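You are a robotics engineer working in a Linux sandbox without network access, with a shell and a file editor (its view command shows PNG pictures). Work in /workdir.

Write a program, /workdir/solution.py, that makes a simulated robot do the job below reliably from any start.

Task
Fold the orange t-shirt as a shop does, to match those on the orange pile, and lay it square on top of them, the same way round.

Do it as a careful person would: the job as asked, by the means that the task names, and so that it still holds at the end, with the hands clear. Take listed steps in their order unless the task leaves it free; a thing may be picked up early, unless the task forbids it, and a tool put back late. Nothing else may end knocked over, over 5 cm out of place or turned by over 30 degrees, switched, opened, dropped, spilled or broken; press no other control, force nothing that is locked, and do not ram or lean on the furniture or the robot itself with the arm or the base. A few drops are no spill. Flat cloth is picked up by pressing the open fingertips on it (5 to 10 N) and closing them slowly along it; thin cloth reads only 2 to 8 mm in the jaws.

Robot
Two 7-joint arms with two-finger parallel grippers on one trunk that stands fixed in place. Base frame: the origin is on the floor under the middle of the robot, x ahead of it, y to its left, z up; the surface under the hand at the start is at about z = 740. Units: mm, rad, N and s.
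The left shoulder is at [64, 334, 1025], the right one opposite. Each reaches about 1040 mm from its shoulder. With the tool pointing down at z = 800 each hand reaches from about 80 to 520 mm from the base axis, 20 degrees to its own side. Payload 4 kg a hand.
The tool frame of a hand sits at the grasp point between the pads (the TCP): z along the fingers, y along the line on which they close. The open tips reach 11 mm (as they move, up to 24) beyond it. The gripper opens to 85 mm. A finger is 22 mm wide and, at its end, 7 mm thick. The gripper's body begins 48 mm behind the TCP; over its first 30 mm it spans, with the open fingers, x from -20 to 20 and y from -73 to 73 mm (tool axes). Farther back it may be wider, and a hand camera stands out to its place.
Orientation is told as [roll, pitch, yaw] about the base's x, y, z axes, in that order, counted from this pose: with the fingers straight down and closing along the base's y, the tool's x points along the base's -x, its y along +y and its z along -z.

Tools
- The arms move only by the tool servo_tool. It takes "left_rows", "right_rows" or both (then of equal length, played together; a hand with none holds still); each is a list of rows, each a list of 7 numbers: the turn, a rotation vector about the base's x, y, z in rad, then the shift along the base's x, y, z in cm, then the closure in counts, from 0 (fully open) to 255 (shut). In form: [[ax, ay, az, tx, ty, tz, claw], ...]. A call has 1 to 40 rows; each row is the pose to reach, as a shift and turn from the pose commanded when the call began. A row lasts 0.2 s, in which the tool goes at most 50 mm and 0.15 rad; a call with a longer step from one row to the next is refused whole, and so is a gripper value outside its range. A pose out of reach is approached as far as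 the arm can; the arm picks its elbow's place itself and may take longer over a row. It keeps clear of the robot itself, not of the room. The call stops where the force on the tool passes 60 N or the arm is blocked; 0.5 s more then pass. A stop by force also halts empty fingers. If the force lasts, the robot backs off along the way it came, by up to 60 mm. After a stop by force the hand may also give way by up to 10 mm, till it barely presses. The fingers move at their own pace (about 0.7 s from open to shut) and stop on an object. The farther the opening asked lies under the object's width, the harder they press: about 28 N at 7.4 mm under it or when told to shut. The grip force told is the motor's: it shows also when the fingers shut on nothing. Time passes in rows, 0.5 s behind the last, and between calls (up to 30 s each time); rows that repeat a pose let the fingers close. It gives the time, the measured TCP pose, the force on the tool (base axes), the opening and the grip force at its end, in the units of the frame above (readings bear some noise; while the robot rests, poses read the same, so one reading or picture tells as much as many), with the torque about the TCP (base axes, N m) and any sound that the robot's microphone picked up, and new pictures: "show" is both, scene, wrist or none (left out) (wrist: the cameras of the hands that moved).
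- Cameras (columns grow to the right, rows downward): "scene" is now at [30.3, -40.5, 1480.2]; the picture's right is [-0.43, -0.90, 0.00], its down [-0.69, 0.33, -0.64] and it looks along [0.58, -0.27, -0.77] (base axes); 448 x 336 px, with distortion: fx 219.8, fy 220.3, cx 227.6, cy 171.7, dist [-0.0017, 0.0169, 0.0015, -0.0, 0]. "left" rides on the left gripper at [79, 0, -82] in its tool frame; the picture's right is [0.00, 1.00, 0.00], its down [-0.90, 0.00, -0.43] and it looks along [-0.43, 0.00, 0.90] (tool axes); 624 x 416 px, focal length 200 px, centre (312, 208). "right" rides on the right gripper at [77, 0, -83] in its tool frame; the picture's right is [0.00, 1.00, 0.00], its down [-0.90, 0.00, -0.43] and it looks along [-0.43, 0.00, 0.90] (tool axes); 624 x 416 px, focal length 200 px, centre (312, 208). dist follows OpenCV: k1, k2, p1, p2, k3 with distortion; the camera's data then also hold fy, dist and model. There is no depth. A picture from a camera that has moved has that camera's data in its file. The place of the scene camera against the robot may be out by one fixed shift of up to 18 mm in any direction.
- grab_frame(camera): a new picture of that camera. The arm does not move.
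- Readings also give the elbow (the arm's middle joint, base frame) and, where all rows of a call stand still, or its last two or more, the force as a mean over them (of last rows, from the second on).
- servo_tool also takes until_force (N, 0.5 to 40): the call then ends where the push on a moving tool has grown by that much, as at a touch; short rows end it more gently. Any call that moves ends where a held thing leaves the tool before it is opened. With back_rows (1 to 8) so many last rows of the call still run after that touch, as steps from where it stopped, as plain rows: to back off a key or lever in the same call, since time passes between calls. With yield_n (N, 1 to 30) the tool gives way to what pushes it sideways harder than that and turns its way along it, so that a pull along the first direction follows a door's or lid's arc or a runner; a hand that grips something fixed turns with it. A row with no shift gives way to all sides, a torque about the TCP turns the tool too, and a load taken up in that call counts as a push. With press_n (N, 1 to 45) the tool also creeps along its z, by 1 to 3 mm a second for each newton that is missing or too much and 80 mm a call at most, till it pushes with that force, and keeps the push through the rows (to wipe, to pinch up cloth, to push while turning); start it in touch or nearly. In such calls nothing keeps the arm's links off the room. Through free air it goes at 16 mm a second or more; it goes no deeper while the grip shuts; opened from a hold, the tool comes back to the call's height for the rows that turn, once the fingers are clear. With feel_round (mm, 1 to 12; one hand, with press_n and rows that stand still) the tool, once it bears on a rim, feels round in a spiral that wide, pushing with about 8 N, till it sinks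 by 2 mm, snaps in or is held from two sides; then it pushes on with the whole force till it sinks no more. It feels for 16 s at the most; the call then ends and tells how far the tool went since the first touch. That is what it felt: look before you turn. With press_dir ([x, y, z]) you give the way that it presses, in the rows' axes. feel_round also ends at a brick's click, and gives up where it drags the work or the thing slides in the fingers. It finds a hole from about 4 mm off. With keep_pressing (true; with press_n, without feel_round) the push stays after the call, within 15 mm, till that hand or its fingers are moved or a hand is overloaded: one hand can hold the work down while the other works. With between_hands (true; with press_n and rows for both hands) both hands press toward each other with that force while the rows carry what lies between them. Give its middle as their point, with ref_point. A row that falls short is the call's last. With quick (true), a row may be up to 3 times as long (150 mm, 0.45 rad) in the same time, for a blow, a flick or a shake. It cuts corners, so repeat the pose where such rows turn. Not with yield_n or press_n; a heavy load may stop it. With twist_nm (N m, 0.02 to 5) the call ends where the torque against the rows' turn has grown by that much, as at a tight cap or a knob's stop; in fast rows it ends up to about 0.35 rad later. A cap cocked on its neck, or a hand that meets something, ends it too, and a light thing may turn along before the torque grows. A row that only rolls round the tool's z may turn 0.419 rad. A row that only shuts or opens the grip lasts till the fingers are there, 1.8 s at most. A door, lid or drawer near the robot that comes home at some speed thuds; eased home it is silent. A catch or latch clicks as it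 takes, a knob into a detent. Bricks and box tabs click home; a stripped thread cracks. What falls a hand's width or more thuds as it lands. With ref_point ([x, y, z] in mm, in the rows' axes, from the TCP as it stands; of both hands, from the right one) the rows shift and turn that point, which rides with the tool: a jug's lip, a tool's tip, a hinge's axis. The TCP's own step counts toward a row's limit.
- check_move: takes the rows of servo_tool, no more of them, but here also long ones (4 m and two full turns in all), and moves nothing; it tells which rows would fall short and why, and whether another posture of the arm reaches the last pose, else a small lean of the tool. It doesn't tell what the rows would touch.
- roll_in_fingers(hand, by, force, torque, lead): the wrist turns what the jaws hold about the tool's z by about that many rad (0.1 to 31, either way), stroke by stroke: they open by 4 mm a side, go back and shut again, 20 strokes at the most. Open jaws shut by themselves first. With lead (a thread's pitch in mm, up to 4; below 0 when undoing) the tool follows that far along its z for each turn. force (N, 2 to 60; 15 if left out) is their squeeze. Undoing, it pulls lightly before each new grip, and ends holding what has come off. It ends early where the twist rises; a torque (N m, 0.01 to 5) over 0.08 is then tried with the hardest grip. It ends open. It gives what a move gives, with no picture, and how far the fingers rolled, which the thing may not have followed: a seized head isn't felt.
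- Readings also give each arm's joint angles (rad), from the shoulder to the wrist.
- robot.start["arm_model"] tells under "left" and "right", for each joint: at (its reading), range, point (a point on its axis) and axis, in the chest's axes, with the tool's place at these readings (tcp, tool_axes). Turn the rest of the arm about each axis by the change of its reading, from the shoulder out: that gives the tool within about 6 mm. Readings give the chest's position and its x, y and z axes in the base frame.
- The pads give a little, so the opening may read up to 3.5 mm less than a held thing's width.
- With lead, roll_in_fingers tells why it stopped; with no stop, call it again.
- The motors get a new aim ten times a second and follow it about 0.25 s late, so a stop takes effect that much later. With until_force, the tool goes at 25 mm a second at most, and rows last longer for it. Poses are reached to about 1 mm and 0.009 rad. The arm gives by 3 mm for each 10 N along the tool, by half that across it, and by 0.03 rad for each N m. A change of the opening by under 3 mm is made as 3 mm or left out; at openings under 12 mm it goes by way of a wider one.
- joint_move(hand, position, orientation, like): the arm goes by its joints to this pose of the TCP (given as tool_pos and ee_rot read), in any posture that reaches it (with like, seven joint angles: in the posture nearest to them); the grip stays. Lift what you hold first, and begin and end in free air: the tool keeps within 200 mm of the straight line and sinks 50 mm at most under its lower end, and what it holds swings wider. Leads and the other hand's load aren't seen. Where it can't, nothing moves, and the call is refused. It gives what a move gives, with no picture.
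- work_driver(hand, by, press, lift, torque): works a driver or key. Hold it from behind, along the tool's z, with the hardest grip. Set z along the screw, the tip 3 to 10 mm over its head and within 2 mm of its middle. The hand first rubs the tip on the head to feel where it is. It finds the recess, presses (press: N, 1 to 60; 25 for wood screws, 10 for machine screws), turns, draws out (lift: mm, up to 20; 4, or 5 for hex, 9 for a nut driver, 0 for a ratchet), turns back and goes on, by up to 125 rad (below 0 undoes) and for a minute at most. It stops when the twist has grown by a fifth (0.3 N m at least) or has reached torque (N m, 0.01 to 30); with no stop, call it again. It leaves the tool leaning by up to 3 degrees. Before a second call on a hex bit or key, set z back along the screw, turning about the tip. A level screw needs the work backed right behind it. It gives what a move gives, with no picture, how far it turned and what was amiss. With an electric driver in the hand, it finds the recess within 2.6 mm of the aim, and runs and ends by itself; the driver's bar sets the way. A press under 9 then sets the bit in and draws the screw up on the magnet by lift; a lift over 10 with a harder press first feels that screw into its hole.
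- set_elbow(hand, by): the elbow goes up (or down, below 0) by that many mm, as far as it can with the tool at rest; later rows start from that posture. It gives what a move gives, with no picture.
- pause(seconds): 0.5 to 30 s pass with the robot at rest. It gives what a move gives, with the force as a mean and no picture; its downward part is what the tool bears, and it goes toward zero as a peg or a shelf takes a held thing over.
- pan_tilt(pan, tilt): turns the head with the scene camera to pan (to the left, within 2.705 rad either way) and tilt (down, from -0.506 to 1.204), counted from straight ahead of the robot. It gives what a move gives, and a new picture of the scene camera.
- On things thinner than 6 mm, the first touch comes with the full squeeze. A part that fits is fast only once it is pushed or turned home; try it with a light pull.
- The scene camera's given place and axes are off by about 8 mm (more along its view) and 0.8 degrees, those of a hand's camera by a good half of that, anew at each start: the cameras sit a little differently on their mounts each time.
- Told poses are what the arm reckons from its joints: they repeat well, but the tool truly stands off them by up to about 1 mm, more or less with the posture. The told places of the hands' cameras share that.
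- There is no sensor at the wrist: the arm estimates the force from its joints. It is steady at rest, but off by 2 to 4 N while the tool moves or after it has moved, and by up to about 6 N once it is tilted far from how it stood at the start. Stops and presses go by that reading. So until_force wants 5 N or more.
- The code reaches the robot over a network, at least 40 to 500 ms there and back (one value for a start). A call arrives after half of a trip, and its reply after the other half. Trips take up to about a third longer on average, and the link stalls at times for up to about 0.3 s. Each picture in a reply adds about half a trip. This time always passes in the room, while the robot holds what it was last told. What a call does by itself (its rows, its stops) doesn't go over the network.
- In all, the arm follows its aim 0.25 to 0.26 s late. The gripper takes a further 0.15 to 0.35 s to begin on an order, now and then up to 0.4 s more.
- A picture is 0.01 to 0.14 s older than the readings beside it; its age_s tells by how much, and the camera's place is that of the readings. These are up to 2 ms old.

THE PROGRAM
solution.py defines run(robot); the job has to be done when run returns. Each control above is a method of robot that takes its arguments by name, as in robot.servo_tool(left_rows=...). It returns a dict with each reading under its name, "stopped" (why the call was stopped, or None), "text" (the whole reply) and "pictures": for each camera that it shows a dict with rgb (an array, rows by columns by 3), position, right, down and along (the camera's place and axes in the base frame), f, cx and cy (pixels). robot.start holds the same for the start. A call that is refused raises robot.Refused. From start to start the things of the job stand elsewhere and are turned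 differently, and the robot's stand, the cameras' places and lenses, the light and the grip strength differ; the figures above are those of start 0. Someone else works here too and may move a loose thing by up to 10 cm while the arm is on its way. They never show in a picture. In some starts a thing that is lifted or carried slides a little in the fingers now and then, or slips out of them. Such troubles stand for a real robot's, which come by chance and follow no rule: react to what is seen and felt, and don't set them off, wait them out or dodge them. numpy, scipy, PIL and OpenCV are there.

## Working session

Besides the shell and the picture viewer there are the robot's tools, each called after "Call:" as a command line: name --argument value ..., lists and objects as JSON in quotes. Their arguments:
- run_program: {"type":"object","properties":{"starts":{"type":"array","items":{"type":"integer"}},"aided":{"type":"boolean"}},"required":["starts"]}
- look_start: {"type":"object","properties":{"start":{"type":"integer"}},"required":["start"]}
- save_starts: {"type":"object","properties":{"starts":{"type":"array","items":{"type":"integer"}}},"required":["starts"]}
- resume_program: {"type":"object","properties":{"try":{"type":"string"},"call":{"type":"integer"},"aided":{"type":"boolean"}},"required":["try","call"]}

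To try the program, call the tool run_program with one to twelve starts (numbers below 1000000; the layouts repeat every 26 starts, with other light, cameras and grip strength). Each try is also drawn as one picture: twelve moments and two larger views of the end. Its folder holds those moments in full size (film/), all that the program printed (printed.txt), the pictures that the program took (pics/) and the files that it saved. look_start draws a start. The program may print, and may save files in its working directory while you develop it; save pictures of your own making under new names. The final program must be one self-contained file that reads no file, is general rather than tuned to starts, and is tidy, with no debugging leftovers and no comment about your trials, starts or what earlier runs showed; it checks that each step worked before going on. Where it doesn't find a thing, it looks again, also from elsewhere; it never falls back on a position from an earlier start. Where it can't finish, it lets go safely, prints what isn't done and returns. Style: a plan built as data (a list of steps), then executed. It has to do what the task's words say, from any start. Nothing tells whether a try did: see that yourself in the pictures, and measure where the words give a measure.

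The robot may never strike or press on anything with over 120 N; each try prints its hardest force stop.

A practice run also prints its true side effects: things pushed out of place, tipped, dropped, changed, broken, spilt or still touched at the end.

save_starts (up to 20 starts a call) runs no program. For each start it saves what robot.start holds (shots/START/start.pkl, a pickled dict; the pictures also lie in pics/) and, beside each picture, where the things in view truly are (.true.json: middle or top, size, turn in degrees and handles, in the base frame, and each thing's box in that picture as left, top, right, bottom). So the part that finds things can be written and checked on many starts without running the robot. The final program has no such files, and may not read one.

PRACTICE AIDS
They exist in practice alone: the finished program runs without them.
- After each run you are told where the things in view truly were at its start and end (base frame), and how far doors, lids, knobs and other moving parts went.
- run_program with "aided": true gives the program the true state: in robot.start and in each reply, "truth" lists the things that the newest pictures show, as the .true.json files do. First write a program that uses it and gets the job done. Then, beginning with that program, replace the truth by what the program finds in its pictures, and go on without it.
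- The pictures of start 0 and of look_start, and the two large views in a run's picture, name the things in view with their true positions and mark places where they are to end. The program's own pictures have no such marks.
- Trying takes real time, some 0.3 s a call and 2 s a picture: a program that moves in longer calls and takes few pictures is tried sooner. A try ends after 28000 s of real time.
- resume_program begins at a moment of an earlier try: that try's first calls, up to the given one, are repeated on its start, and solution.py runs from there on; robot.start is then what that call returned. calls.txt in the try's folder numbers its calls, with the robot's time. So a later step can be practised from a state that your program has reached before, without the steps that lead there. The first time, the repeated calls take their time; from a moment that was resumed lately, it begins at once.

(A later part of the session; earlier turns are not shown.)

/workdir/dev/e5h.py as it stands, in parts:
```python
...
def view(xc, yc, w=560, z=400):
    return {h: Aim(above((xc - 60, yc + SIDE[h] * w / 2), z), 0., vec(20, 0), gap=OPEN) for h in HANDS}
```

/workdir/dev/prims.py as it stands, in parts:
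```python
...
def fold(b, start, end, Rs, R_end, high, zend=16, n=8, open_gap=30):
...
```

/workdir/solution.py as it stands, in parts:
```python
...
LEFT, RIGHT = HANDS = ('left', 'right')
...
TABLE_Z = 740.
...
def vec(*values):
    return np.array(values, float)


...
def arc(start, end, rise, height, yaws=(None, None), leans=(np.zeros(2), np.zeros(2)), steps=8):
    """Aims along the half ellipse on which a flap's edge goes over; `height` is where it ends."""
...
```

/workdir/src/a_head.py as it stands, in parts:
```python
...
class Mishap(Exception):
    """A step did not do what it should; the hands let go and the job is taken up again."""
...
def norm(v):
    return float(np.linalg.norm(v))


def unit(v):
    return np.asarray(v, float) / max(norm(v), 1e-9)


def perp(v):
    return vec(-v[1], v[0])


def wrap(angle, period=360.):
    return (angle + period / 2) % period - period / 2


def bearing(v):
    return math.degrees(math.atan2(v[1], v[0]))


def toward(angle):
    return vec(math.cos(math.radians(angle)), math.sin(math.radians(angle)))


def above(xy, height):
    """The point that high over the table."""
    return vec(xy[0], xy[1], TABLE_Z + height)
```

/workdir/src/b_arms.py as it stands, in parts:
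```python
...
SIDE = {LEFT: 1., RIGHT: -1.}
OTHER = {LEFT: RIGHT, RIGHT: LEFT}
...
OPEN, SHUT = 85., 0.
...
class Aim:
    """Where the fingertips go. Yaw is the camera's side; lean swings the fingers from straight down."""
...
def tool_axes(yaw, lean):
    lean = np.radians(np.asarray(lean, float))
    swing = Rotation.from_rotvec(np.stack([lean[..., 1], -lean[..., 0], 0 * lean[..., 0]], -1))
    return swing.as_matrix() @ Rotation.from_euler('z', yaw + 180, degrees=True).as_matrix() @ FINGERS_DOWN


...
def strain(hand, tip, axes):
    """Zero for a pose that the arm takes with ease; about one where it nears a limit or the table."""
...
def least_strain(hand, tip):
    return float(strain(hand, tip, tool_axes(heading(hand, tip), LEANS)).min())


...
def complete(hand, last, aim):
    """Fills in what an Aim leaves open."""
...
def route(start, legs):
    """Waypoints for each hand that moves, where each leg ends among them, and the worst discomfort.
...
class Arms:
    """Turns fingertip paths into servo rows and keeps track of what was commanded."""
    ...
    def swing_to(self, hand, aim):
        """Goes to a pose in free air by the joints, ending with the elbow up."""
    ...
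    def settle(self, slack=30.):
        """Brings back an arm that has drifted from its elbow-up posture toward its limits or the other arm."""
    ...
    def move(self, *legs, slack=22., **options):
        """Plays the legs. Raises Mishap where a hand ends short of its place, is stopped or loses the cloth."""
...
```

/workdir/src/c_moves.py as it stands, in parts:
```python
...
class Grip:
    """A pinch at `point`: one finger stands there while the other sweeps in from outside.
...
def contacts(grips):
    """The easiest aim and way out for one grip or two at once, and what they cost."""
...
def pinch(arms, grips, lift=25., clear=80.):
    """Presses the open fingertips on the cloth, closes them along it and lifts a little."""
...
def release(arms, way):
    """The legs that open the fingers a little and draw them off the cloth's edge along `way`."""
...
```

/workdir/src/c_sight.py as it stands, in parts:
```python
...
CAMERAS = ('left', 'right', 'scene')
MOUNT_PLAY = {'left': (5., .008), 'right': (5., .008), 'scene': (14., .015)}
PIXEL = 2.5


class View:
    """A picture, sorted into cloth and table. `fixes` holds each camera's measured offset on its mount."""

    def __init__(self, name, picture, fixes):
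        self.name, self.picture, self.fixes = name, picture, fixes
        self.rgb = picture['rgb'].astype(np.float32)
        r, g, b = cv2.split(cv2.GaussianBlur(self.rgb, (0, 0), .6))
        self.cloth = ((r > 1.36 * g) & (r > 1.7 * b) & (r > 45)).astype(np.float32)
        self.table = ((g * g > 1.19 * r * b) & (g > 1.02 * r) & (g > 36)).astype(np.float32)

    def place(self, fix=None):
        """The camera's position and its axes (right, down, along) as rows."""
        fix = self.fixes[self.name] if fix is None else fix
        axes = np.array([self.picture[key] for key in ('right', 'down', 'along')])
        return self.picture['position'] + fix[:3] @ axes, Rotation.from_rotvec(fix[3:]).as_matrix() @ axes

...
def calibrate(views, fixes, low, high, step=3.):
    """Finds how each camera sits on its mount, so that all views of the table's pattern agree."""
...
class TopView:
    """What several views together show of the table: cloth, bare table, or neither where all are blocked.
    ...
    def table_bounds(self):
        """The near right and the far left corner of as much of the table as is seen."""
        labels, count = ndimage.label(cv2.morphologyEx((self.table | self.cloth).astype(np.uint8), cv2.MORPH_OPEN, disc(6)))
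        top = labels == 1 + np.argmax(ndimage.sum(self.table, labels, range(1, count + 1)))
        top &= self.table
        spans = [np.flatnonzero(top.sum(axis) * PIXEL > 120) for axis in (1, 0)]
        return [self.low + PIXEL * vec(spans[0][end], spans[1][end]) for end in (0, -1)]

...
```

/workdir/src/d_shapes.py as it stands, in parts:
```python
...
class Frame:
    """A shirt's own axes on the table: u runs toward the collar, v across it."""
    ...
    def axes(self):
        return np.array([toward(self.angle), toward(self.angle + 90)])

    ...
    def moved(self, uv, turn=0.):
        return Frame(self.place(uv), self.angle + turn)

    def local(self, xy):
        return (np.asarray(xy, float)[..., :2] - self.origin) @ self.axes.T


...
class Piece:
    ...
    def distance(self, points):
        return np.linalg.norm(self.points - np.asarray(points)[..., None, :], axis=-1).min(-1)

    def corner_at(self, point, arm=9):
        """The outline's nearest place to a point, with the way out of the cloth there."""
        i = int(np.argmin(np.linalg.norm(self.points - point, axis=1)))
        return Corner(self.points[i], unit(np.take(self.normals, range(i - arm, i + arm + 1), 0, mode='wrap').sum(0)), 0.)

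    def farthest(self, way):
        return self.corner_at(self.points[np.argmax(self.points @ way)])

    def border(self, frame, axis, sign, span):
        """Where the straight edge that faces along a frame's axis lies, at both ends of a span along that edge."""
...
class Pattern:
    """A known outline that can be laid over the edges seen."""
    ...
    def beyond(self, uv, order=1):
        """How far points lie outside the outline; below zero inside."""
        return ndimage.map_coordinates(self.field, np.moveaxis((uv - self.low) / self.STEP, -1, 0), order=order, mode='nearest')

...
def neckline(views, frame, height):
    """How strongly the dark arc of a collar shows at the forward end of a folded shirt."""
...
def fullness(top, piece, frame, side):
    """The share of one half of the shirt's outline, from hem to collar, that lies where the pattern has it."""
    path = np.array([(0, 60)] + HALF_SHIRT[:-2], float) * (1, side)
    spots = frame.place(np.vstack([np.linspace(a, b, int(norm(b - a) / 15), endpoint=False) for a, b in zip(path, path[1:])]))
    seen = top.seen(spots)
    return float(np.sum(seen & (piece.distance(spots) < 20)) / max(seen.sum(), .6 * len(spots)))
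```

View /tmp/m.png

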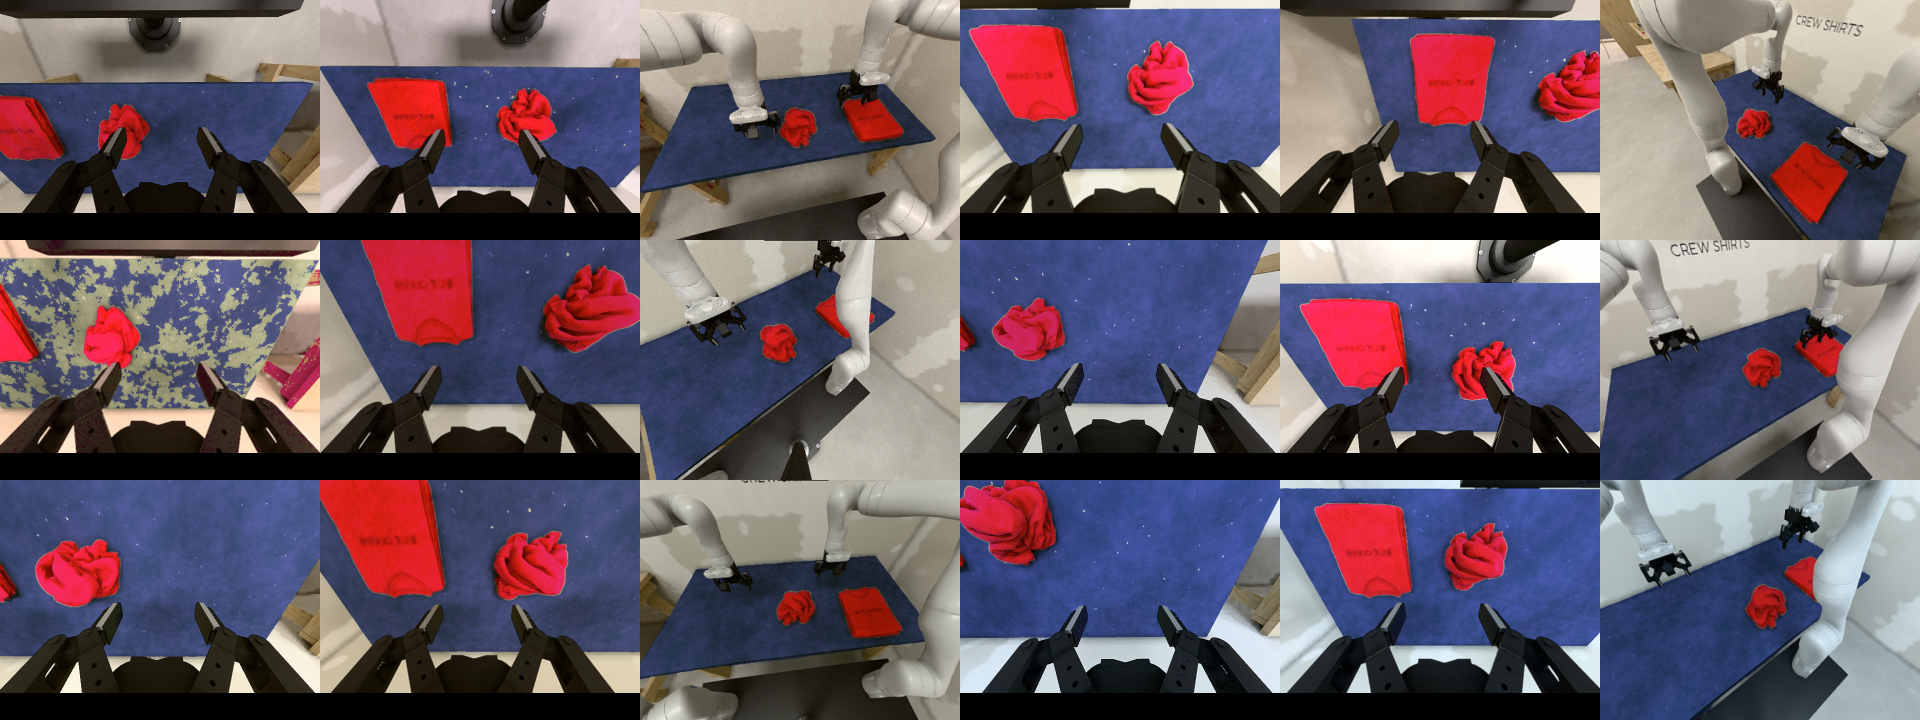

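```bash
cd /workdir; python - <<'E'
s=open('src/c_sight.py').read()
old=s[s.index("        r, g, b = cv2.split(cv2.GaussianBlur(self.rgb"):s.index("    def place(self, fix=None)")]
new='''        r, g, b = cv2.split(cv2.GaussianBlur(self.rgb, (0, 0), .6) + 1)
        greenish = (g * g > 1.17 * r * b) & (g > .92 * r) & (g > 50)
        if greenish.mean() > .04:
            r, b = (c * share / np.median((c / g)[greenish]) for c, share in zip((r, b), TABLE_TINT))
        self.cloth = ((r > 1.38 * g) & (r > 1.7 * b) & (r > 45)).astype(np.float32)
        self.table = ((g * g > 1.17 * r * b) & (g > 1.02 * r) & (g > 36)).astype(np.float32)

'''
s=s.replace(old,new).replace("PIXEL = 2.5\n","TABLE_TINT = (.82, .84)\nPIXEL = 2.5\n").replace('''"""A picture, sorted into cloth and table. `fixes` holds each camera's measured offset on its mount."""''','''"""A picture, white-balanced on the green table and sorted into cloth and table.

    `fixes` holds each camera's measured offset on its mount."""''')
open('src/c_sight.py','w').write(s)
E
cat > src/e_site.py <<'E'


# ---------------------------------------------------------------- the place of work

ROOM = vec(100, -1400), vec(1300, 1500)
PILE_SIDES = (8., 34.)
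FINGER_HALF = 11.


class Site:
    """The robot at its table: what it has seen there, and how it looks, picks grips and slides the pile."""

    def __init__(self, robot):
        self.robot, self.arms = robot, Arms(robot)
        self.fixes = {name: np.zeros(6) for name in CAMERAS}
        self.low, self.high = ROOM
        self.views = []
        self.middle = 0.
        self.pile = self.home = None

    def keep(self, reading):
        self.views = [View(name, picture, self.fixes) for name, picture in reading['pictures'].items()]
        return self.views

    @staticmethod
    def lookout(x, y):
        return Aim(above((x, y), 400), 0., vec(20, 0), gap=OPEN)

    def look(self, *legs, x=500., left=None, right=None):
        """Plays the legs, then lifts the hands to where their cameras see the work, and keeps the pictures."""
        ys = {LEFT: self.middle + 280 if left is None else left, RIGHT: self.middle - 280 if right is None else right}
        rise = {hand: replace(aim, tip=above(aim.tip, 200), firm=False) for hand, aim in self.arms.aim.items()
                if aim.tip[2] < TABLE_Z + 150 and not any(hand in leg for leg in legs)}
        self.keep(self.arms.move(*legs, *([rise] if rise else []), {hand: self.lookout(x, y) for hand, y in ys.items()},
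                                 {'rows': 1}, show='both', slack=200.))
        self.arms.settle()

    def look_at_pile(self, *legs):
        x, y = self.pile.origin
        self.look(*legs, x=max(x - 150, 380.), left=max(y + 420, 100.), right=min(y + 60, max(y - 60, -800.)))

    def cloth(self, heights=(3.,)):
        """The top view of the table without the pile, and the shirt's outline in it."""
        box = self.pile.place([(a * (HALF_LENGTH + 10), b * (HALF_WIDTH + 14)) for a in (-1, 1) for b in (-1, 1)])
        corners = np.array([above(xy, height) for xy in box for height in (0, PILE_HEIGHT)])
        top = TopView(self.views, self.low - 60, self.high + 60, heights, corners)
        pieces = top.pieces()
        if not pieces:
            raise Mishap('the shirt is not in sight')
        return top, pieces[0]

    def find_pile(self, near=None):
        """Measures the pile anew round where it is expected; tells whether it was seen."""
        near = near or self.pile
        for piece in TopView(self.views, near.origin - 400, near.origin + 400, PILE_SIDES).pieces(50000.):
            if len(piece.edge) > 150 and norm(piece.centre - near.origin) < 190:
                frame, score = FOLDED.fit(piece.edge, Frame(piece.centre, near.angle), 35, 30, 0.)
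                if score > .4:
                    self.pile = frame
                    return True
        return False

    def on_pile(self, point, margin=0.):
        return bool(np.all(np.abs(self.pile.local(point)) < vec(HALF_LENGTH, HALF_WIDTH) + margin))

    def grip(self, point, out, gap=42., skew=45.):
        """A pinch that sweeps in from about `out`, by ways on which both fingers stand on the same level."""
        raised, outs = self.on_pile(point), []

        def level(spot):
            if raised:
                return self.on_pile(spot, -8.)
            return np.all(spot > self.low + 4) and np.all(spot < self.high - 4) and not self.on_pile(spot, 24.)
        for turn in np.linspace(-skew, skew, 2 * round(skew / 22) + 1):
            way = toward(bearing(out) + turn)
            blocked = not (level(point - 6 * way) and level(point + (gap + 6) * way))
            outs.append((bearing(way), (turn / 50) ** 2 + 200 * blocked))
        return Grip(np.array(point), outs, gap, PILE_HEIGHT * raised)

    def corner_grip(self, corner, depth=24., **options):
        return self.grip(corner.point - depth * corner.out, corner.out, **options)

    def slide_path(self, hand, side, offset, quarter, goal):
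        """Aims that keep a hand's open fingers along one side of the pile on its way, and their cost."""
        turn, tilts = wrap(goal.angle - self.pile.angle), np.arange(-22., 21., 2.)
        aims, cost = [], 0.
        for share in np.linspace(0, 1, 7):
            frame = Frame(self.pile.origin + share * (goal.origin - self.pile.origin), self.pile.angle + share * turn)
            yaw, inward = frame.angle - quarter * side, -side * frame.axes[1]
            tip = above(frame.place((offset, side * (HALF_WIDTH + FINGER_HALF))), 6.)
            costs = 40 * strain(hand, tip, tool_axes(yaw, tilts[:, None] * inward)) + ((tilts - 12) / 25) ** 2
            tilt = tilts[np.argmin(costs)]
            tip += np.append(inward * 30 * math.tan(math.radians(min(tilt, 0))), FINGER_HALF * abs(math.sin(math.radians(tilt))))
            aims.append(Aim(tip, yaw, tilt * inward, True, OPEN))
            cost += costs.min() / 7
        return aims, cost + (quarter > 0) + (offset / 100) ** 2

    def slide_pile(self, goal, sides, offsets):
        """Slides the pile to a frame with the open fingers of one hand behind it, or of both hands at its two sides."""
        arms, choices = self.arms, []
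        for offset in offsets:
            best = {hand: min((self.slide_path(hand, side, offset, quarter, goal) for quarter in (90, -90)), key=lambda path: path[1])
                    for hand, side in sides.items()}
            choices.append((sum(cost for _, cost in best.values()), {hand: aims for hand, (aims, _) in best.items()}))
        paths = min(choices, key=lambda choice: choice[0])[1]

        def beside(end, frame, off, up):
            return {hand: replace(paths[hand][end], tip=paths[hand][end].tip + np.append(side * off * frame.axes[1], up), firm=up < 100)
                    for hand, side in sides.items()}
        arms.move(beside(0, self.pile, 26, 220), beside(0, self.pile, 22, 85), slack=60.)
        arms.settle()
        arms.move({'speed': 200, **beside(0, self.pile, 22, 60)})
        if arms.move({'speed': 60, **beside(0, self.pile, 22, 0)}, until_force=14.)['stopped']:
            raise Mishap('the fingers met something beside the pile')
        self.pile, start = goal, self.pile
        arms.move({'speed': 60, **beside(0, start, 0, 0)}, {'speed': 130, **paths}, {'rows': 1}, slack=40.)
        self.look_at_pile({'speed': 120, **beside(-1, goal, 22, 0)}, beside(-1, goal, 26, 150))
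        if not self.find_pile():
            raise Mishap('the pile is not where it was slid')

    def side_toward(self, way):
        return 1. if self.pile.axes[1] @ way > 0 else -1.

    def push_pile(self, goal):
        """Pushes the pile sideways with whichever hand does it more easily."""
        side = self.side_toward(self.pile.origin - goal.origin)
        hand = min(HANDS, key=lambda h: min(self.slide_path(h, side, 0., quarter, goal)[1] for quarter in (90, -90)))
        self.slide_pile(goal, {hand: side}, (-25., 0.))

    def carry_pile(self, goal):
        """Turns and shifts the pile between both hands."""
        side = self.side_toward(Y - X)
        self.slide_pile(goal, {LEFT: side, RIGHT: -side}, (0., 45., 90.))

    def let_go(self):
        """Lays down what is held, over the middle of the work, and lifts the hands clear."""
        arms = self.arms
        try:
            if arms.holding and max(arms.tip(hand)[2] for hand in arms.holding) > TABLE_Z + 110:
                arms.move({hand: Aim(above((560, self.middle + SIDE[hand] * (200 if hand in arms.holding else 420)),
                                           60 if hand in arms.holding else 380), gap=None if hand in arms.holding else OPEN)
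                           for hand in HANDS}, slack=300.)
        except (Mishap, self.robot.Refused):
            pass
        arms.holding = set()
        arms.move({'rows': 3, **{hand: Aim(gap=max(arms.aim[hand].gap, 40.)) for hand in HANDS}})
        self.look()
E
cat > src/f_job.py <<'E'


# ---------------------------------------------------------------- the job

COLLAR_RIGHT = -90.
HEM_GRIP, SHOULDER_EDGE, CUFF_EDGE = vec(20, 232), vec(585, 240), vec(530, 318)
FOLD_LOSS = 12.
PILE_DISTANCE = 265.
AWAY = [(370, 630), (360, 540), (500, 320), (680, 160), (880, 110)]


@dataclass
class Hold:
    """A way to take the shirt up with both hands."""
    kind: str
    grips: dict
    cost: float
    whole: bool = False


class Job(Site):
    """The steps of the job and their checks."""

    def __init__(self, robot):
        super().__init__(robot)
        self.shirt = self.outline = self.packet = None
        self.far_edge = vec(HALF_WIDTH, HALF_WIDTH)
        self.packet_length = 2 * HALF_LENGTH

    # ---- finding things

    def spot_pile(self, views):
        """Takes the piece of cloth that is most like a folded shirt for the pile."""
        pieces = [piece for piece in TopView(views, *ROOM, PILE_SIDES).pieces(60000.) if len(piece.edge) > 120]
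        fits = [FOLDED.fit(piece.edge, Frame(piece.centre, 0.), 90, 40, 0.) for piece in pieces]
        self.pile, score = max(fits, key=lambda fit: fit[1], default=(None, 0.))
        if score < .38:
            self.pile = None
        return self.pile is not None

    def measure_table(self, views):
        low, high = TopView(views, *ROOM, (0.,)).table_bounds()
        self.low, self.high = low + 15, high - 15

    def work_middle(self, pile_y):
        """The y round which a shirt that lies across the table has room."""
        return min(max(100., pile_y + HALF_WIDTH + 50 + SHIRT_LENGTH / 2), self.high[1] - 35 - SHIRT_LENGTH / 2)

    def aside(self):
        """The y to which the pile has to go to leave room in front of the robot."""
        y = self.pile.origin[1]
        return y if self.work_middle(y) < 200 else max(self.low[1] + HALF_WIDTH - 15, min(y, -400.))

    def survey(self):
        robot, arms = self.robot, self.arms
        early = self.keep(robot.start)
        if not self.spot_pile(early):
            early = []
            for hand in HANDS:
                arms.swing_to(hand, self.lookout(420, SIDE[hand] * 450))
            for pan in (-.8, 0., .8):
                early += self.keep(robot.pan_tilt(pan=pan, tilt=.85))
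            self.look(left=450., right=-450.)
            if not self.spot_pile(early + self.views):
                raise Mishap('the pile is not in sight')
        self.measure_table(early)
        self.middle = self.work_middle(self.aside())
        robot.pan_tilt(pan=math.atan2(self.middle - 60, 620), tilt=.85)
        arms.swing_to(LEFT, self.lookout(420, max(self.middle + 280, arms.tip(RIGHT)[1] + 400)))
        arms.swing_to(RIGHT, self.lookout(420, max(self.pile.origin[1] + 30, -800.)))
        self.look(x=420., right=max(self.pile.origin[1] + 30, -800.))
        views = self.views + [view for view in early if view.name != 'scene']
        for _ in range(2):
            calibrate(views, self.fixes, self.low, self.high)
        self.measure_table(views)

    def check_survey(self):
        if not self.find_pile():
            raise Mishap('the pile is not where it was first seen')
        turned = self.pile.moved((0, 0), 180)
        if neckline(self.views, turned, PILE_HEIGHT) > .03 + 2 * neckline(self.views, self.pile, PILE_HEIGHT) > .03:
            self.pile = turned

    # ---- moving the pile

    def disturb_pile(self):
        """Notes where the pile belongs before it is first moved."""
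        self.look_at_pile()
        if not self.find_pile():
            raise Mishap('the pile is not in sight')
        self.home = self.home or self.pile

    def straighten_pile(self):
        if self.home and abs(wrap(self.pile.angle - self.home.angle)) > 8:
            self.carry_pile(Frame(vec(self.home.origin[0], self.pile.origin[1]), self.home.angle))

    def make_room(self):
        if self.pile.origin[1] - self.aside() > 40:
            self.disturb_pile()
            self.straighten_pile()
            self.push_pile(Frame(vec(self.pile.origin[0], self.aside()), self.pile.angle))
        self.middle = self.work_middle(self.pile.origin[1])
        self.look()

    def check_room(self):
        if self.pile.origin[1] - self.aside() > 60:
            raise Mishap('the pile is still in the way')

    # ---- opening the shirt out

    def pair(self, x, height, span):
        """Both hands level, `span` apart across the table."""
        y = min(self.middle + 30 + max(span - 620, 0) / 2, self.high[1] + 30 - span / 2)
        return {hand: Aim(above((x, y + SIDE[hand] * span / 2), height), 0., vec(30, 0)) for hand in HANDS}

    def hang(self, piece, attempt):
        """Hangs the shirt from one corner, trails it along the table and takes its lowest point with the other hand."""
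        arms, choices = self.arms, []
        for corner in piece.corners(6, 25.) or [piece.farthest(-X)]:
            grip = self.corner_grip(corner, 16., gap=36., skew=66.)
            cost, hand = min((contacts({hand: grip})[1] + 3 * (hand == RIGHT), hand) for hand in HANDS)
            choices.append((cost - corner.turn / 20 - norm(corner.point - piece.centre) / 50, hand, grip))
        choices.sort(key=lambda choice: choice[0])
        choices = [choice for choice in choices if choice[0] < choices[0][0] + 20][:3]
        _, hand, grip = choices[attempt % len(choices)]
        other, way = OTHER[hand], SIDE[hand]
        x = max(480., self.low[0] + 170)
        end = min(max(self.middle + 370, 520.), self.high[1] + 60) if hand == LEFT else self.middle - 330
        if way * (arms.tip(other)[1] - grip.point[1]) > -350:
            arms.move({other: self.lookout(420, grip.point[1] - way * 420)}, slack=200.)
        pinch(arms, {hand: grip})
        start = end - way * 630
        watch = self.lookout(x - 90, start - way * 230)
        arms.move({hand: Aim(above((grip.point + (x, start)) / 2, 450), 0.), other: self.lookout(420, min(way * start - 450, way * arms.tip(other)[1]) * way)},
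                  {hand: Aim(above((x, start), 860), None, vec(40, 0))}, {'rows': 3}, slack=120.)
        self.keep(arms.move({hand: Aim(above((x, start + way * 60), 760), None, vec(30, 0))},
                            {hand: Aim(above((x, end), 200)), other: watch}, {'rows': 1}, show='both', slack=80.))
        self.views = [view for view in self.views if view.name != hand]
        tail = self.cloth((2., 14.))[1].farthest(-way * Y)
        pinch(arms, {other: self.corner_grip(tail, 18., gap=38., skew=66.)})

    def either_way(self, kind, first, second, bonus=0.):
        """The holds that take two grips, with one or the other in the left hand."""
        for left, right in ((first, second), (second, first)):
            turn = abs(wrap(bearing(left.point - right.point) - 90))
            if turn < 118:
                grips = {LEFT: left, RIGHT: right}
                yield Hold(kind, grips, contacts(grips)[1] + (turn / 60) ** 2 - bonus)

    def loose_holds(self, piece):
        """Holds by the ends of a long edge of the outline, other than the far one by which the shirt was laid."""
        hull = cv2.approxPolyDP(cv2.convexHull(piece.points.astype(np.float32)), 45, True)[:, 0]
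        for a, b in zip(hull, np.roll(hull, -1, 0)):
            out = perp(unit(b - a))
            out *= np.sign(out @ (a - piece.centre))
            if norm(b - a) > 260 and out[0] < .7:
                grips = [self.corner_grip(piece.corner_at(point), 20., gap=38.) for point in (a, b)]
                yield from self.either_way('loose', *grips, norm(b - a) / 40)

    def hem_corner(self, piece, frame, side):
        point = frame.place((0, side * 253))
        near = [corner for corner in piece.corners() if norm(corner.point - point) < 75]
        return min(near, key=lambda corner: norm(corner.point - point), default=None)

    def shirt_holds(self, top, piece, frame, face_up):
        """Holds by a side, with the hem in the left hand, or by the hem where the collar points the wrong way."""
        hems = {side: self.hem_corner(piece, frame, side) for side in (1, -1)}
        turn = wrap(COLLAR_RIGHT - frame.angle)
        if abs(turn) > 118:
            if all(hems.values()):
                yield from self.either_way('hem', *(self.corner_grip(hem, 28.) for hem in hems.values()))
            return
        for side, hem in hems.items():
            if hem:
                whole = fullness(top, piece, frame, side)
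                edge = frame.place(SHOULDER_EDGE * (1, side))
                shoulder = (piece.corner_at(edge, 4) if piece.distance(edge) < 30 else piece.farthest(vec(1, .8 * side) @ frame.axes))
                grips = {LEFT: self.corner_grip(hem, 28.), RIGHT: self.corner_grip(shoulder, 20.)}
                ends_down = face_up == (side < 0)
                yield Hold('side', grips, contacts(grips)[1] - 12 * whole - 5 * ends_down + 3 * (side > 0 and abs(turn) < 45),
                           whole > .7 and ends_down)

    def stretch(self, height):
        """Lifts what both hands hold, brings them level and draws them apart till it is taut; returns their span."""
        arms = self.arms
        middle, across = (arms.tip(LEFT) + arms.tip(RIGHT)) / 2, arms.tip(LEFT) - arms.tip(RIGHT)
        span = norm(across)
        goal = sum(aim.tip for aim in self.pair(520, height, max(span, 560)).values()) / 2
        turn, yaws = wrap(90 - bearing(across)), {hand: arms.aim[hand].yaw for hand in HANDS}
        legs = []
        for share, rise in ((.1, .3), (.45, .65), (.8, .9), (1., 1.)):
            half = np.append(toward(bearing(across) + share * turn) * math.sqrt(span ** 2 - ((1 - rise) * across[2]) ** 2),
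                             (1 - rise) * across[2]) / 2
            centre = middle + vec(share, share, rise) * (goal - middle)
            legs.append({hand: Aim(centre + SIDE[hand] * half, (1 - share) * yaws[hand], share * vec(50, 0)) for hand in HANDS})
        arms.move(*legs, slack=60.)
        arms.move({'speed': 100, **{hand: replace(arms.aim[hand], tip=arms.tip(hand) + vec(0, SIDE[hand] * max(840 - span, 80) / 2, 0), firm=False)
                                    for hand in HANDS}}, until_force=8.)
        return norm(arms.tip(LEFT) - arms.tip(RIGHT)) - 14

    def lay_away(self):
        """Trails the hanging shirt onto the table, away from the robot; the hands end low at its far edge."""
        span, shift = self.stretch(640), max(self.low[0] - 330, 0.)
        far = AWAY[-1][0] + shift
        while far > 700 and max(least_strain(hand, aim.tip) for hand, aim in self.pair(far, 60, span).items()) > .3:
            far -= 10
        shift += max(far - AWAY[-1][0] - shift, -45.)
        legs = [self.pair(x + shift, height, span) for x, height in AWAY[:-1]]
        self.keep(self.arms.move(*legs, {'speed': 300, **self.pair(far, AWAY[-1][1], span)}, {'rows': 1}, show='scene', slack=50.))

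    def lay_toward(self):
        """Trails the shirt that hangs by its hem onto the table toward the robot; returns its frame."""
        span, near = self.stretch(730), max(self.low[0] + 75, 320.)
        self.arms.move(self.pair(850, 720, span), self.pair(850, 620, span), self.pair(near + 110, 120, span),
                       {'speed': 200, **self.pair(near, 14, span)}, slack=50.)
        return Frame((self.arms.tip(LEFT) + self.arms.tip(RIGHT))[:2] / 2 - 20 * X, 0.)

    def laid_flat(self, front):
        """Whether the shirt, still in the hands, lies whole and shows less print than the face that was up before."""
        top, piece = self.cloth()
        guess = Frame(self.arms.tip(LEFT)[:2] + vec(-175, 20), COLLAR_RIGHT)
        edge = piece.edge[guess.local(piece.edge)[:, 1] < 80]
        if len(edge) < 100:
            return False
        self.shirt, score = SHIRT.fit(edge, guess, 10, 60)
        return score > .4 and fullness(top, piece, self.shirt, -1) > .75 and ink(self.views, self.shirt.moved((PRINT_U, 0))) < front

    def choose_hold(self, known, loose):
        """The best hold for the shirt as it lies now, if any, with its outline and the strength of its print."""
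        self.find_pile()
        top, piece = self.cloth()
        holds, front = [], 0.
        if piece.area > .45 * SHIRT.area:
            frame, score = SHIRT.fit(piece.edge, Frame(piece.centre - SHIRT.middle, 0.), 180, 180)
            if known and (score < .4 or abs(wrap(frame.angle - known.angle)) > 30):
                frame, score = known, 1.
            if score > .33:
                front = ink(self.views, frame.moved((PRINT_U, 0)))
                holds = list(self.shirt_holds(top, piece, frame, front > .06))
        holds = [hold for hold in holds if hold.cost < 30] or (list(self.loose_holds(piece)) if loose else [])
        return min((hold for hold in holds if hold.cost < 30), key=lambda hold: hold.cost, default=None), piece, front

    def lay_flat(self):
        """Takes the shirt up and lays it out again until it lies flat, face down, with its collar to the right."""
        arms, known, loose, self.shirt = self.arms, None, 0, None
        for attempt in range(14):
            hold, piece, front = self.choose_hold(known, loose > 0)
            known = None
            if hold:
                pinch(arms, hold.grips)
                loose -= hold.kind == 'loose'
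            else:
                self.hang(self.cloth((2., 14.))[1], self.hangs)
                self.hangs += 1
                loose = 2
            if hold and hold.kind == 'hem':
                known = self.lay_toward()
                self.look(*release(arms, -X), x=460.)
                continue
            self.lay_away()
            if hold and hold.whole and self.laid_flat(front):
                return
            arms.move({'speed': 200, **{hand: Aim(above(arms.tip(hand), 30), None, arms.aim[hand].lean) for hand in HANDS}}, slack=50.)
            self.look({'rows': 3, **{hand: Aim(gap=34.) for hand in HANDS}},
                      {hand: Aim(arms.tip(hand) + vec(-10, SIDE[hand] * 25, 110)) for hand in arms.let_loose()})
        raise Mishap('the shirt would not lie flat')

    def check_flat(self):
        if len(self.arms.holding) < 2:
            raise Mishap('the shirt is no longer in the hands')

    # ---- folding

    def fold_far_side(self):
        """Brings the edge that is still in the hands back over the shirt."""
        arms, frame, legs = self.arms, self.shirt, {}
        reach = HEM_GRIP[1] - HALF_WIDTH - FOLD_LOSS
        for hand in HANDS:
            u = frame.local(arms.tip(hand))[0]
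            legs[hand] = [Aim(above(frame.place((u, HALF_WIDTH - share * reach)), height), None, vec(lean, 0))
                          for share, height, lean in ((0., reach, 30), (.6, .7 * reach, 30), (1., 16, 40))]
        arms.move({'speed': 200, **legs})
        self.look(*release(arms, -frame.axes[1]))

    def check_far_side(self):
        top, piece = self.cloth((3., 10.))
        self.shirt, _ = SHIRT.fit(piece.edge[self.shirt.local(piece.edge)[:, 1] < 110], self.shirt, 10, 120)
        self.far_edge, self.outline = piece.border(self.shirt, 1, 1, (40, 600)), piece
        if fullness(top, piece, self.shirt, -1) < .7 or np.abs(self.far_edge - HALF_WIDTH).max() > 28:
            raise Mishap('the far side is not folded in straight')

    def strip_x(self):
        """The x along which the narrow shirt is folded and stacked."""
        return max(520., self.low[0] + HALF_WIDTH + 30)

    def fold_near_side(self):
        """Takes the near hem corner and cuff, draws the shirt nearer by them and folds them in."""
        arms, frame, piece = self.arms, self.shirt, self.outline
        hem = self.hem_corner(piece, frame, -1)
        if not hem:
            raise Mishap('the near corner of the hem is not in sight')
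        grips = {LEFT: self.corner_grip(hem, 28.), RIGHT: self.corner_grip(piece.corner_at(frame.place(CUFF_EDGE * (1, -1)), 4), 22.)}
        pinch(arms, grips)
        held = {hand: frame.local(grip.point) for hand, grip in grips.items()}
        outline = Pattern(frame.local(piece.points))
        nearer = Frame(vec(self.strip_x(), frame.origin[1]), COLLAR_RIGHT)
        self.keep(arms.move({'speed': 160, **{hand: Aim(above(nearer.place(uv + (0, 8)), 50)) for hand, uv in held.items()}},
                            {'rows': 1}, show='scene'))
        edge = self.cloth((3., 10.))[1].edge
        edge = edge[nearer.local(edge)[:, 1] > -60]
        seen, score = outline.fit(edge, nearer, 5, 30, 0.) if len(edge) > 60 else (None, 0.)
        self.shirt = frame = seen if score > .5 else nearer
        legs = {}
        for hand, (u, v) in held.items():
            line = -HALF_WIDTH + .5 * (np.interp(u, (40, 600), self.far_edge) - HALF_WIDTH)
            legs[hand] = arc(arms.tip(hand)[:2], frame.place((u, 2 * line - v - FOLD_LOSS)), .8 * (line - v) - 30, (50, 22))
        arms.move({'speed': 220, **legs})
        self.look(*release(arms, frame.axes[1]), x=400.)

    def straight(self, piece, frame, span):
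        """The frame midway between a piece's long edges, and its widths at both ends of a span."""
        far, near = (piece.border(frame, 1, sign, span) for sign in (1, -1))
        a, b = np.column_stack([span, (far + near) / 2])
        return frame.moved(a - a[0] * (b - a) / (b - a)[0], bearing(b - a)), far - near

    def check_strip(self):
        self.outline = piece = self.cloth((3., 14.))[1]
        frame, widths = self.straight(piece, self.shirt, (40, 590))
        self.shirt = frame = frame.moved((piece.border(frame, 0, -1, (-110, 110)).mean(), 0))
        uv = frame.local(piece.points)
        if (np.abs(widths - 2 * HALF_WIDTH).max() > 30 or np.abs(uv[:, 1]).max() > widths.max() / 2 + 22
                or abs(uv[:, 0].max() - SHIRT_LENGTH) > 35):
            raise Mishap('the sides are not folded in straight')

    def end_grips(self, frame, spots, outs, onward, **options):
        """Two grips side by side at one end of the shirt, in the hands that reach them and the places `onward` best."""
        choices = []
        for sides in ({LEFT: -1, RIGHT: 1}, {LEFT: 1, RIGHT: -1}):
            grips = {hand: self.grip(frame.place(spots[side]), outs[side] @ frame.axes, **options) for hand, side in sides.items()}
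            aims, cost = contacts(grips)
            legs = [{hand: Aim(above(grip.point + shift, height)) for hand, grip in grips.items()} for shift, height in onward]
            start = {hand: complete(hand, self.arms.aim[hand], aim) for hand, (aim, _) in aims.items()}
            choices.append((cost + 20 * route(start, legs)[2], grips))
        return min(choices, key=lambda choice: choice[0])[1]

    def fold_length(self):
        """Takes both shoulders, draws the strip along by them and lays them over on the hem."""
        arms, frame = self.arms, self.shirt
        length = frame.local(self.outline.points)[:, 0].max()
        hem_y = max(min(290., self.high[1] - 90), self.pile.origin[1] + PILE_DISTANCE + 300)
        draw, u = max(frame.origin[1] - hem_y, 0.), length - 62
        end = length - 2 * HALF_LENGTH - FOLD_LOSS - 2 * HALF_LENGTH + 62 + 8
        ahead = frame.axes[0]
        grips = self.end_grips(frame, {side: (u, side * 108) for side in (1, -1)}, {side: vec(1, .5 * side) for side in (1, -1)},
                               [((draw - 40) * ahead, 120), ((draw + end - u) * ahead, 30)], gap=56.)
        pinch(arms, grips)
        held = {hand: frame.local(grip.point)[1] for hand, grip in grips.items()}
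        frame = frame.moved((draw, 0))
        self.keep(arms.move({'speed': 160, **{hand: Aim(above(frame.place((u - 35, v)), 120)) for hand, v in held.items()}},
                            {'rows': 1}, show='scene'))
        try:
            frame = frame.moved((np.clip(self.cloth((3., 14.))[1].border(frame, 0, -1, (-110, 110)).mean(), -40, 40), 0))
        except Mishap:
            pass
        arms.move({'speed': 220, **{hand: arc(arms.tip(hand)[:2], frame.place((end, v)), .8 * (u - end) / 2 - 70, (120, 26), 10)
                                    for hand, v in held.items()}})
        self.packet = frame.moved((end - 62 + HALF_LENGTH, 0), 180)
        self.look(*release(arms, -ahead), x=400., left=self.packet.origin[1] + 200, right=self.packet.origin[1] - 200)

    def check_packet(self):
        piece = self.cloth((4., 22.))[1]
        frame, widths = self.straight(piece, Frame(piece.centre, self.packet.angle), (-140, 110))
        uv = frame.local(piece.points)
        ends = vec(piece.border(frame, 0, -1, (-110, 110)).mean(), uv[:, 0].max())
        self.packet, self.packet_length = frame.moved((ends.mean(), 0)), np.ptp(ends)
        if np.abs(widths - 2 * HALF_WIDTH).max() > 30 or abs(self.packet_length - 2 * HALF_LENGTH) > 30:
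            raise Mishap('the folded shirt is not the size of those on the pile')
        if ink(self.views, self.packet.moved((-25, 0)), 18.) < .05:
            raise Mishap('the front of the folded shirt is not up')

    # ---- stacking

    def berth(self):
        """Where the pile stands in line with the folded shirt, ready for it."""
        return self.packet.moved((-self.packet_length / 2 - PILE_DISTANCE, 0))

    def turn_pile(self):
        self.disturb_pile()
        goal = self.berth()
        if abs(wrap(self.pile.angle - goal.angle)) > 45 and goal.origin[1] - self.pile.origin[1] > 50:
            self.push_pile(Frame(vec(self.pile.origin[0], goal.origin[1]), self.pile.angle))
        self.carry_pile(goal)

    def check_berth(self):
        self.check_packet()
        if abs(self.packet.local(self.pile.origin)[1]) > 30 or abs(wrap(self.pile.angle - self.packet.angle)) > 8:
            raise Mishap('the pile is not in line with the folded shirt')

    def stack(self):
        """Draws the folded shirt up onto the pile by its fold."""
        arms, packet, pile = self.arms, self.packet, self.pile
        u = 28 - self.packet_length / 2
        grips = self.end_grips(packet, {side: (u, side * 115) for side in (1, -1)}, {side: vec(-1, 0) for side in (1, -1)},
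                               [(pile.origin - packet.origin, PILE_HEIGHT + 10)], gap=52., skew=22.)
        pinch(arms, grips)
        legs = {}
        for hand, grip in grips.items():
            v = packet.local(grip.point)[1]
            legs[hand] = [Aim(above(spot, height)) for spot, height in (
                (packet.place((u - 45, v)), 90), (packet.place((u - 130, v)), 125), (pile.place((u + 130, v)), 125),
                (pile.place((u + 40, v)), 80), (pile.place((u, v)), PILE_HEIGHT + 12))]
        arms.move({'speed': 150, **legs})
        self.look_at_pile(*release(arms, -pile.axes[0]))

    def check_stack(self):
        pieces = TopView(self.views, self.pile.origin - 450, self.pile.origin + 450, (8., 52.)).pieces()
        if not pieces or FOLDED.beyond(self.pile.local(pieces[0].points)).max() > 28:
            raise Mishap('the shirt does not lie square on the pile')
        if any(piece.area > 15000 for piece in pieces[1:]):
            raise Mishap('the shirt is not on the pile')

    def put_pile_back(self):
        self.look_at_pile()
        self.find_pile()
        self.straighten_pile()
        if abs(self.pile.origin[1] - self.home.origin[1]) > 15:
            self.push_pile(self.home)
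        if self.pile_is_off():
            self.carry_pile(self.home)

    def pile_is_off(self):
        return norm(self.pile.origin - self.home.origin) > 30 or abs(wrap(self.pile.angle - self.home.angle)) > 10

    def check_home(self):
        if self.pile_is_off():
            raise Mishap('the pile is not back in its place')
E
cat > src/g_plan.py <<'E'


# ---------------------------------------------------------------- the plan

@dataclass
class Step:
    """`fallback` is how many steps to go back where a mishap has also undone the step before."""
    goal: str
    do: Callable
    check: Callable
    fallback: int = 0


PLAN = [
    Step('find the table, the pile and the shirt', Job.survey, Job.check_survey),
    Step('make room on the table', Job.make_room, Job.check_room),
    Step('lay the shirt out face down', Job.lay_flat, Job.check_flat, 1),
    Step('fold in the far side', Job.fold_far_side, Job.check_far_side, 2),
    Step('fold in the near side', Job.fold_near_side, Job.check_strip, 3),
    Step('fold the collar half over', Job.fold_length, Job.check_packet, 4),
    Step('set the pile in line with the shirt', Job.turn_pile, Job.check_berth, 5),
    Step('draw the shirt onto the pile', Job.stack, Job.check_stack, 6),
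    Step('put the pile back', Job.put_pile_back, Job.check_home),
]
MOST_MISHAPS = 12


def succeeds(job, action):
    try:
        action(job)
    except (Mishap, job.robot.Refused) as trouble:
        print(f'setback: {trouble}')
        return False
    return True


def execute(job, index=0):
    """Works through the plan; returns the steps that are left undone."""
    mishaps = 0
    while index < len(PLAN) and mishaps <= MOST_MISHAPS:
        step = PLAN[index]
        if succeeds(job, step.do) and succeeds(job, step.check):
            index += 1
            continue
        mishaps += 1
        succeeds(job, Job.let_go)
        if step.fallback and not succeeds(job, PLAN[index - 1].check):
            index -= step.fallback
    return PLAN[index:]


def run(robot):
    job = Job(robot)
    undone = execute(job)
    if undone and job.home:
        succeeds(job, Job.put_pile_back)
    print('not done: ' + '; '.join(step.goal for step in undone) if undone else 'done')
E
python - <<'E'
s=open('/workdir/src/f_job.py').read()
s=s.replace("""        self.packet_length = 2 * HALF_LENGTH
""","""        self.packet_length = 2 * HALF_LENGTH
        self.hangs = 0
""")
s=s.replace("""            self.look({'rows': 3, **{hand: Aim(gap=34.) for hand in HANDS}},
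                      {hand: Aim(arms.tip(hand) + vec(-10, SIDE[hand] * 25, 110)) for hand in arms.let_loose()})""","""            arms.holding = set()
            self.look({'rows': 3, **{hand: Aim(gap=34.) for hand in HANDS}},
                      {hand: Aim(arms.tip(hand) + vec(-10, SIDE[hand] * 25, 110)) for hand in HANDS})""")
s=s.replace("end = length - 2 * HALF_LENGTH - FOLD_LOSS - 2 * HALF_LENGTH + 62 + 8","end = length - FOLD_LOSS - 4 * HALF_LENGTH + 62 + 8")
open('/workdir/src/f_job.py','w').write(s)
E
```

```text
(no output)
```

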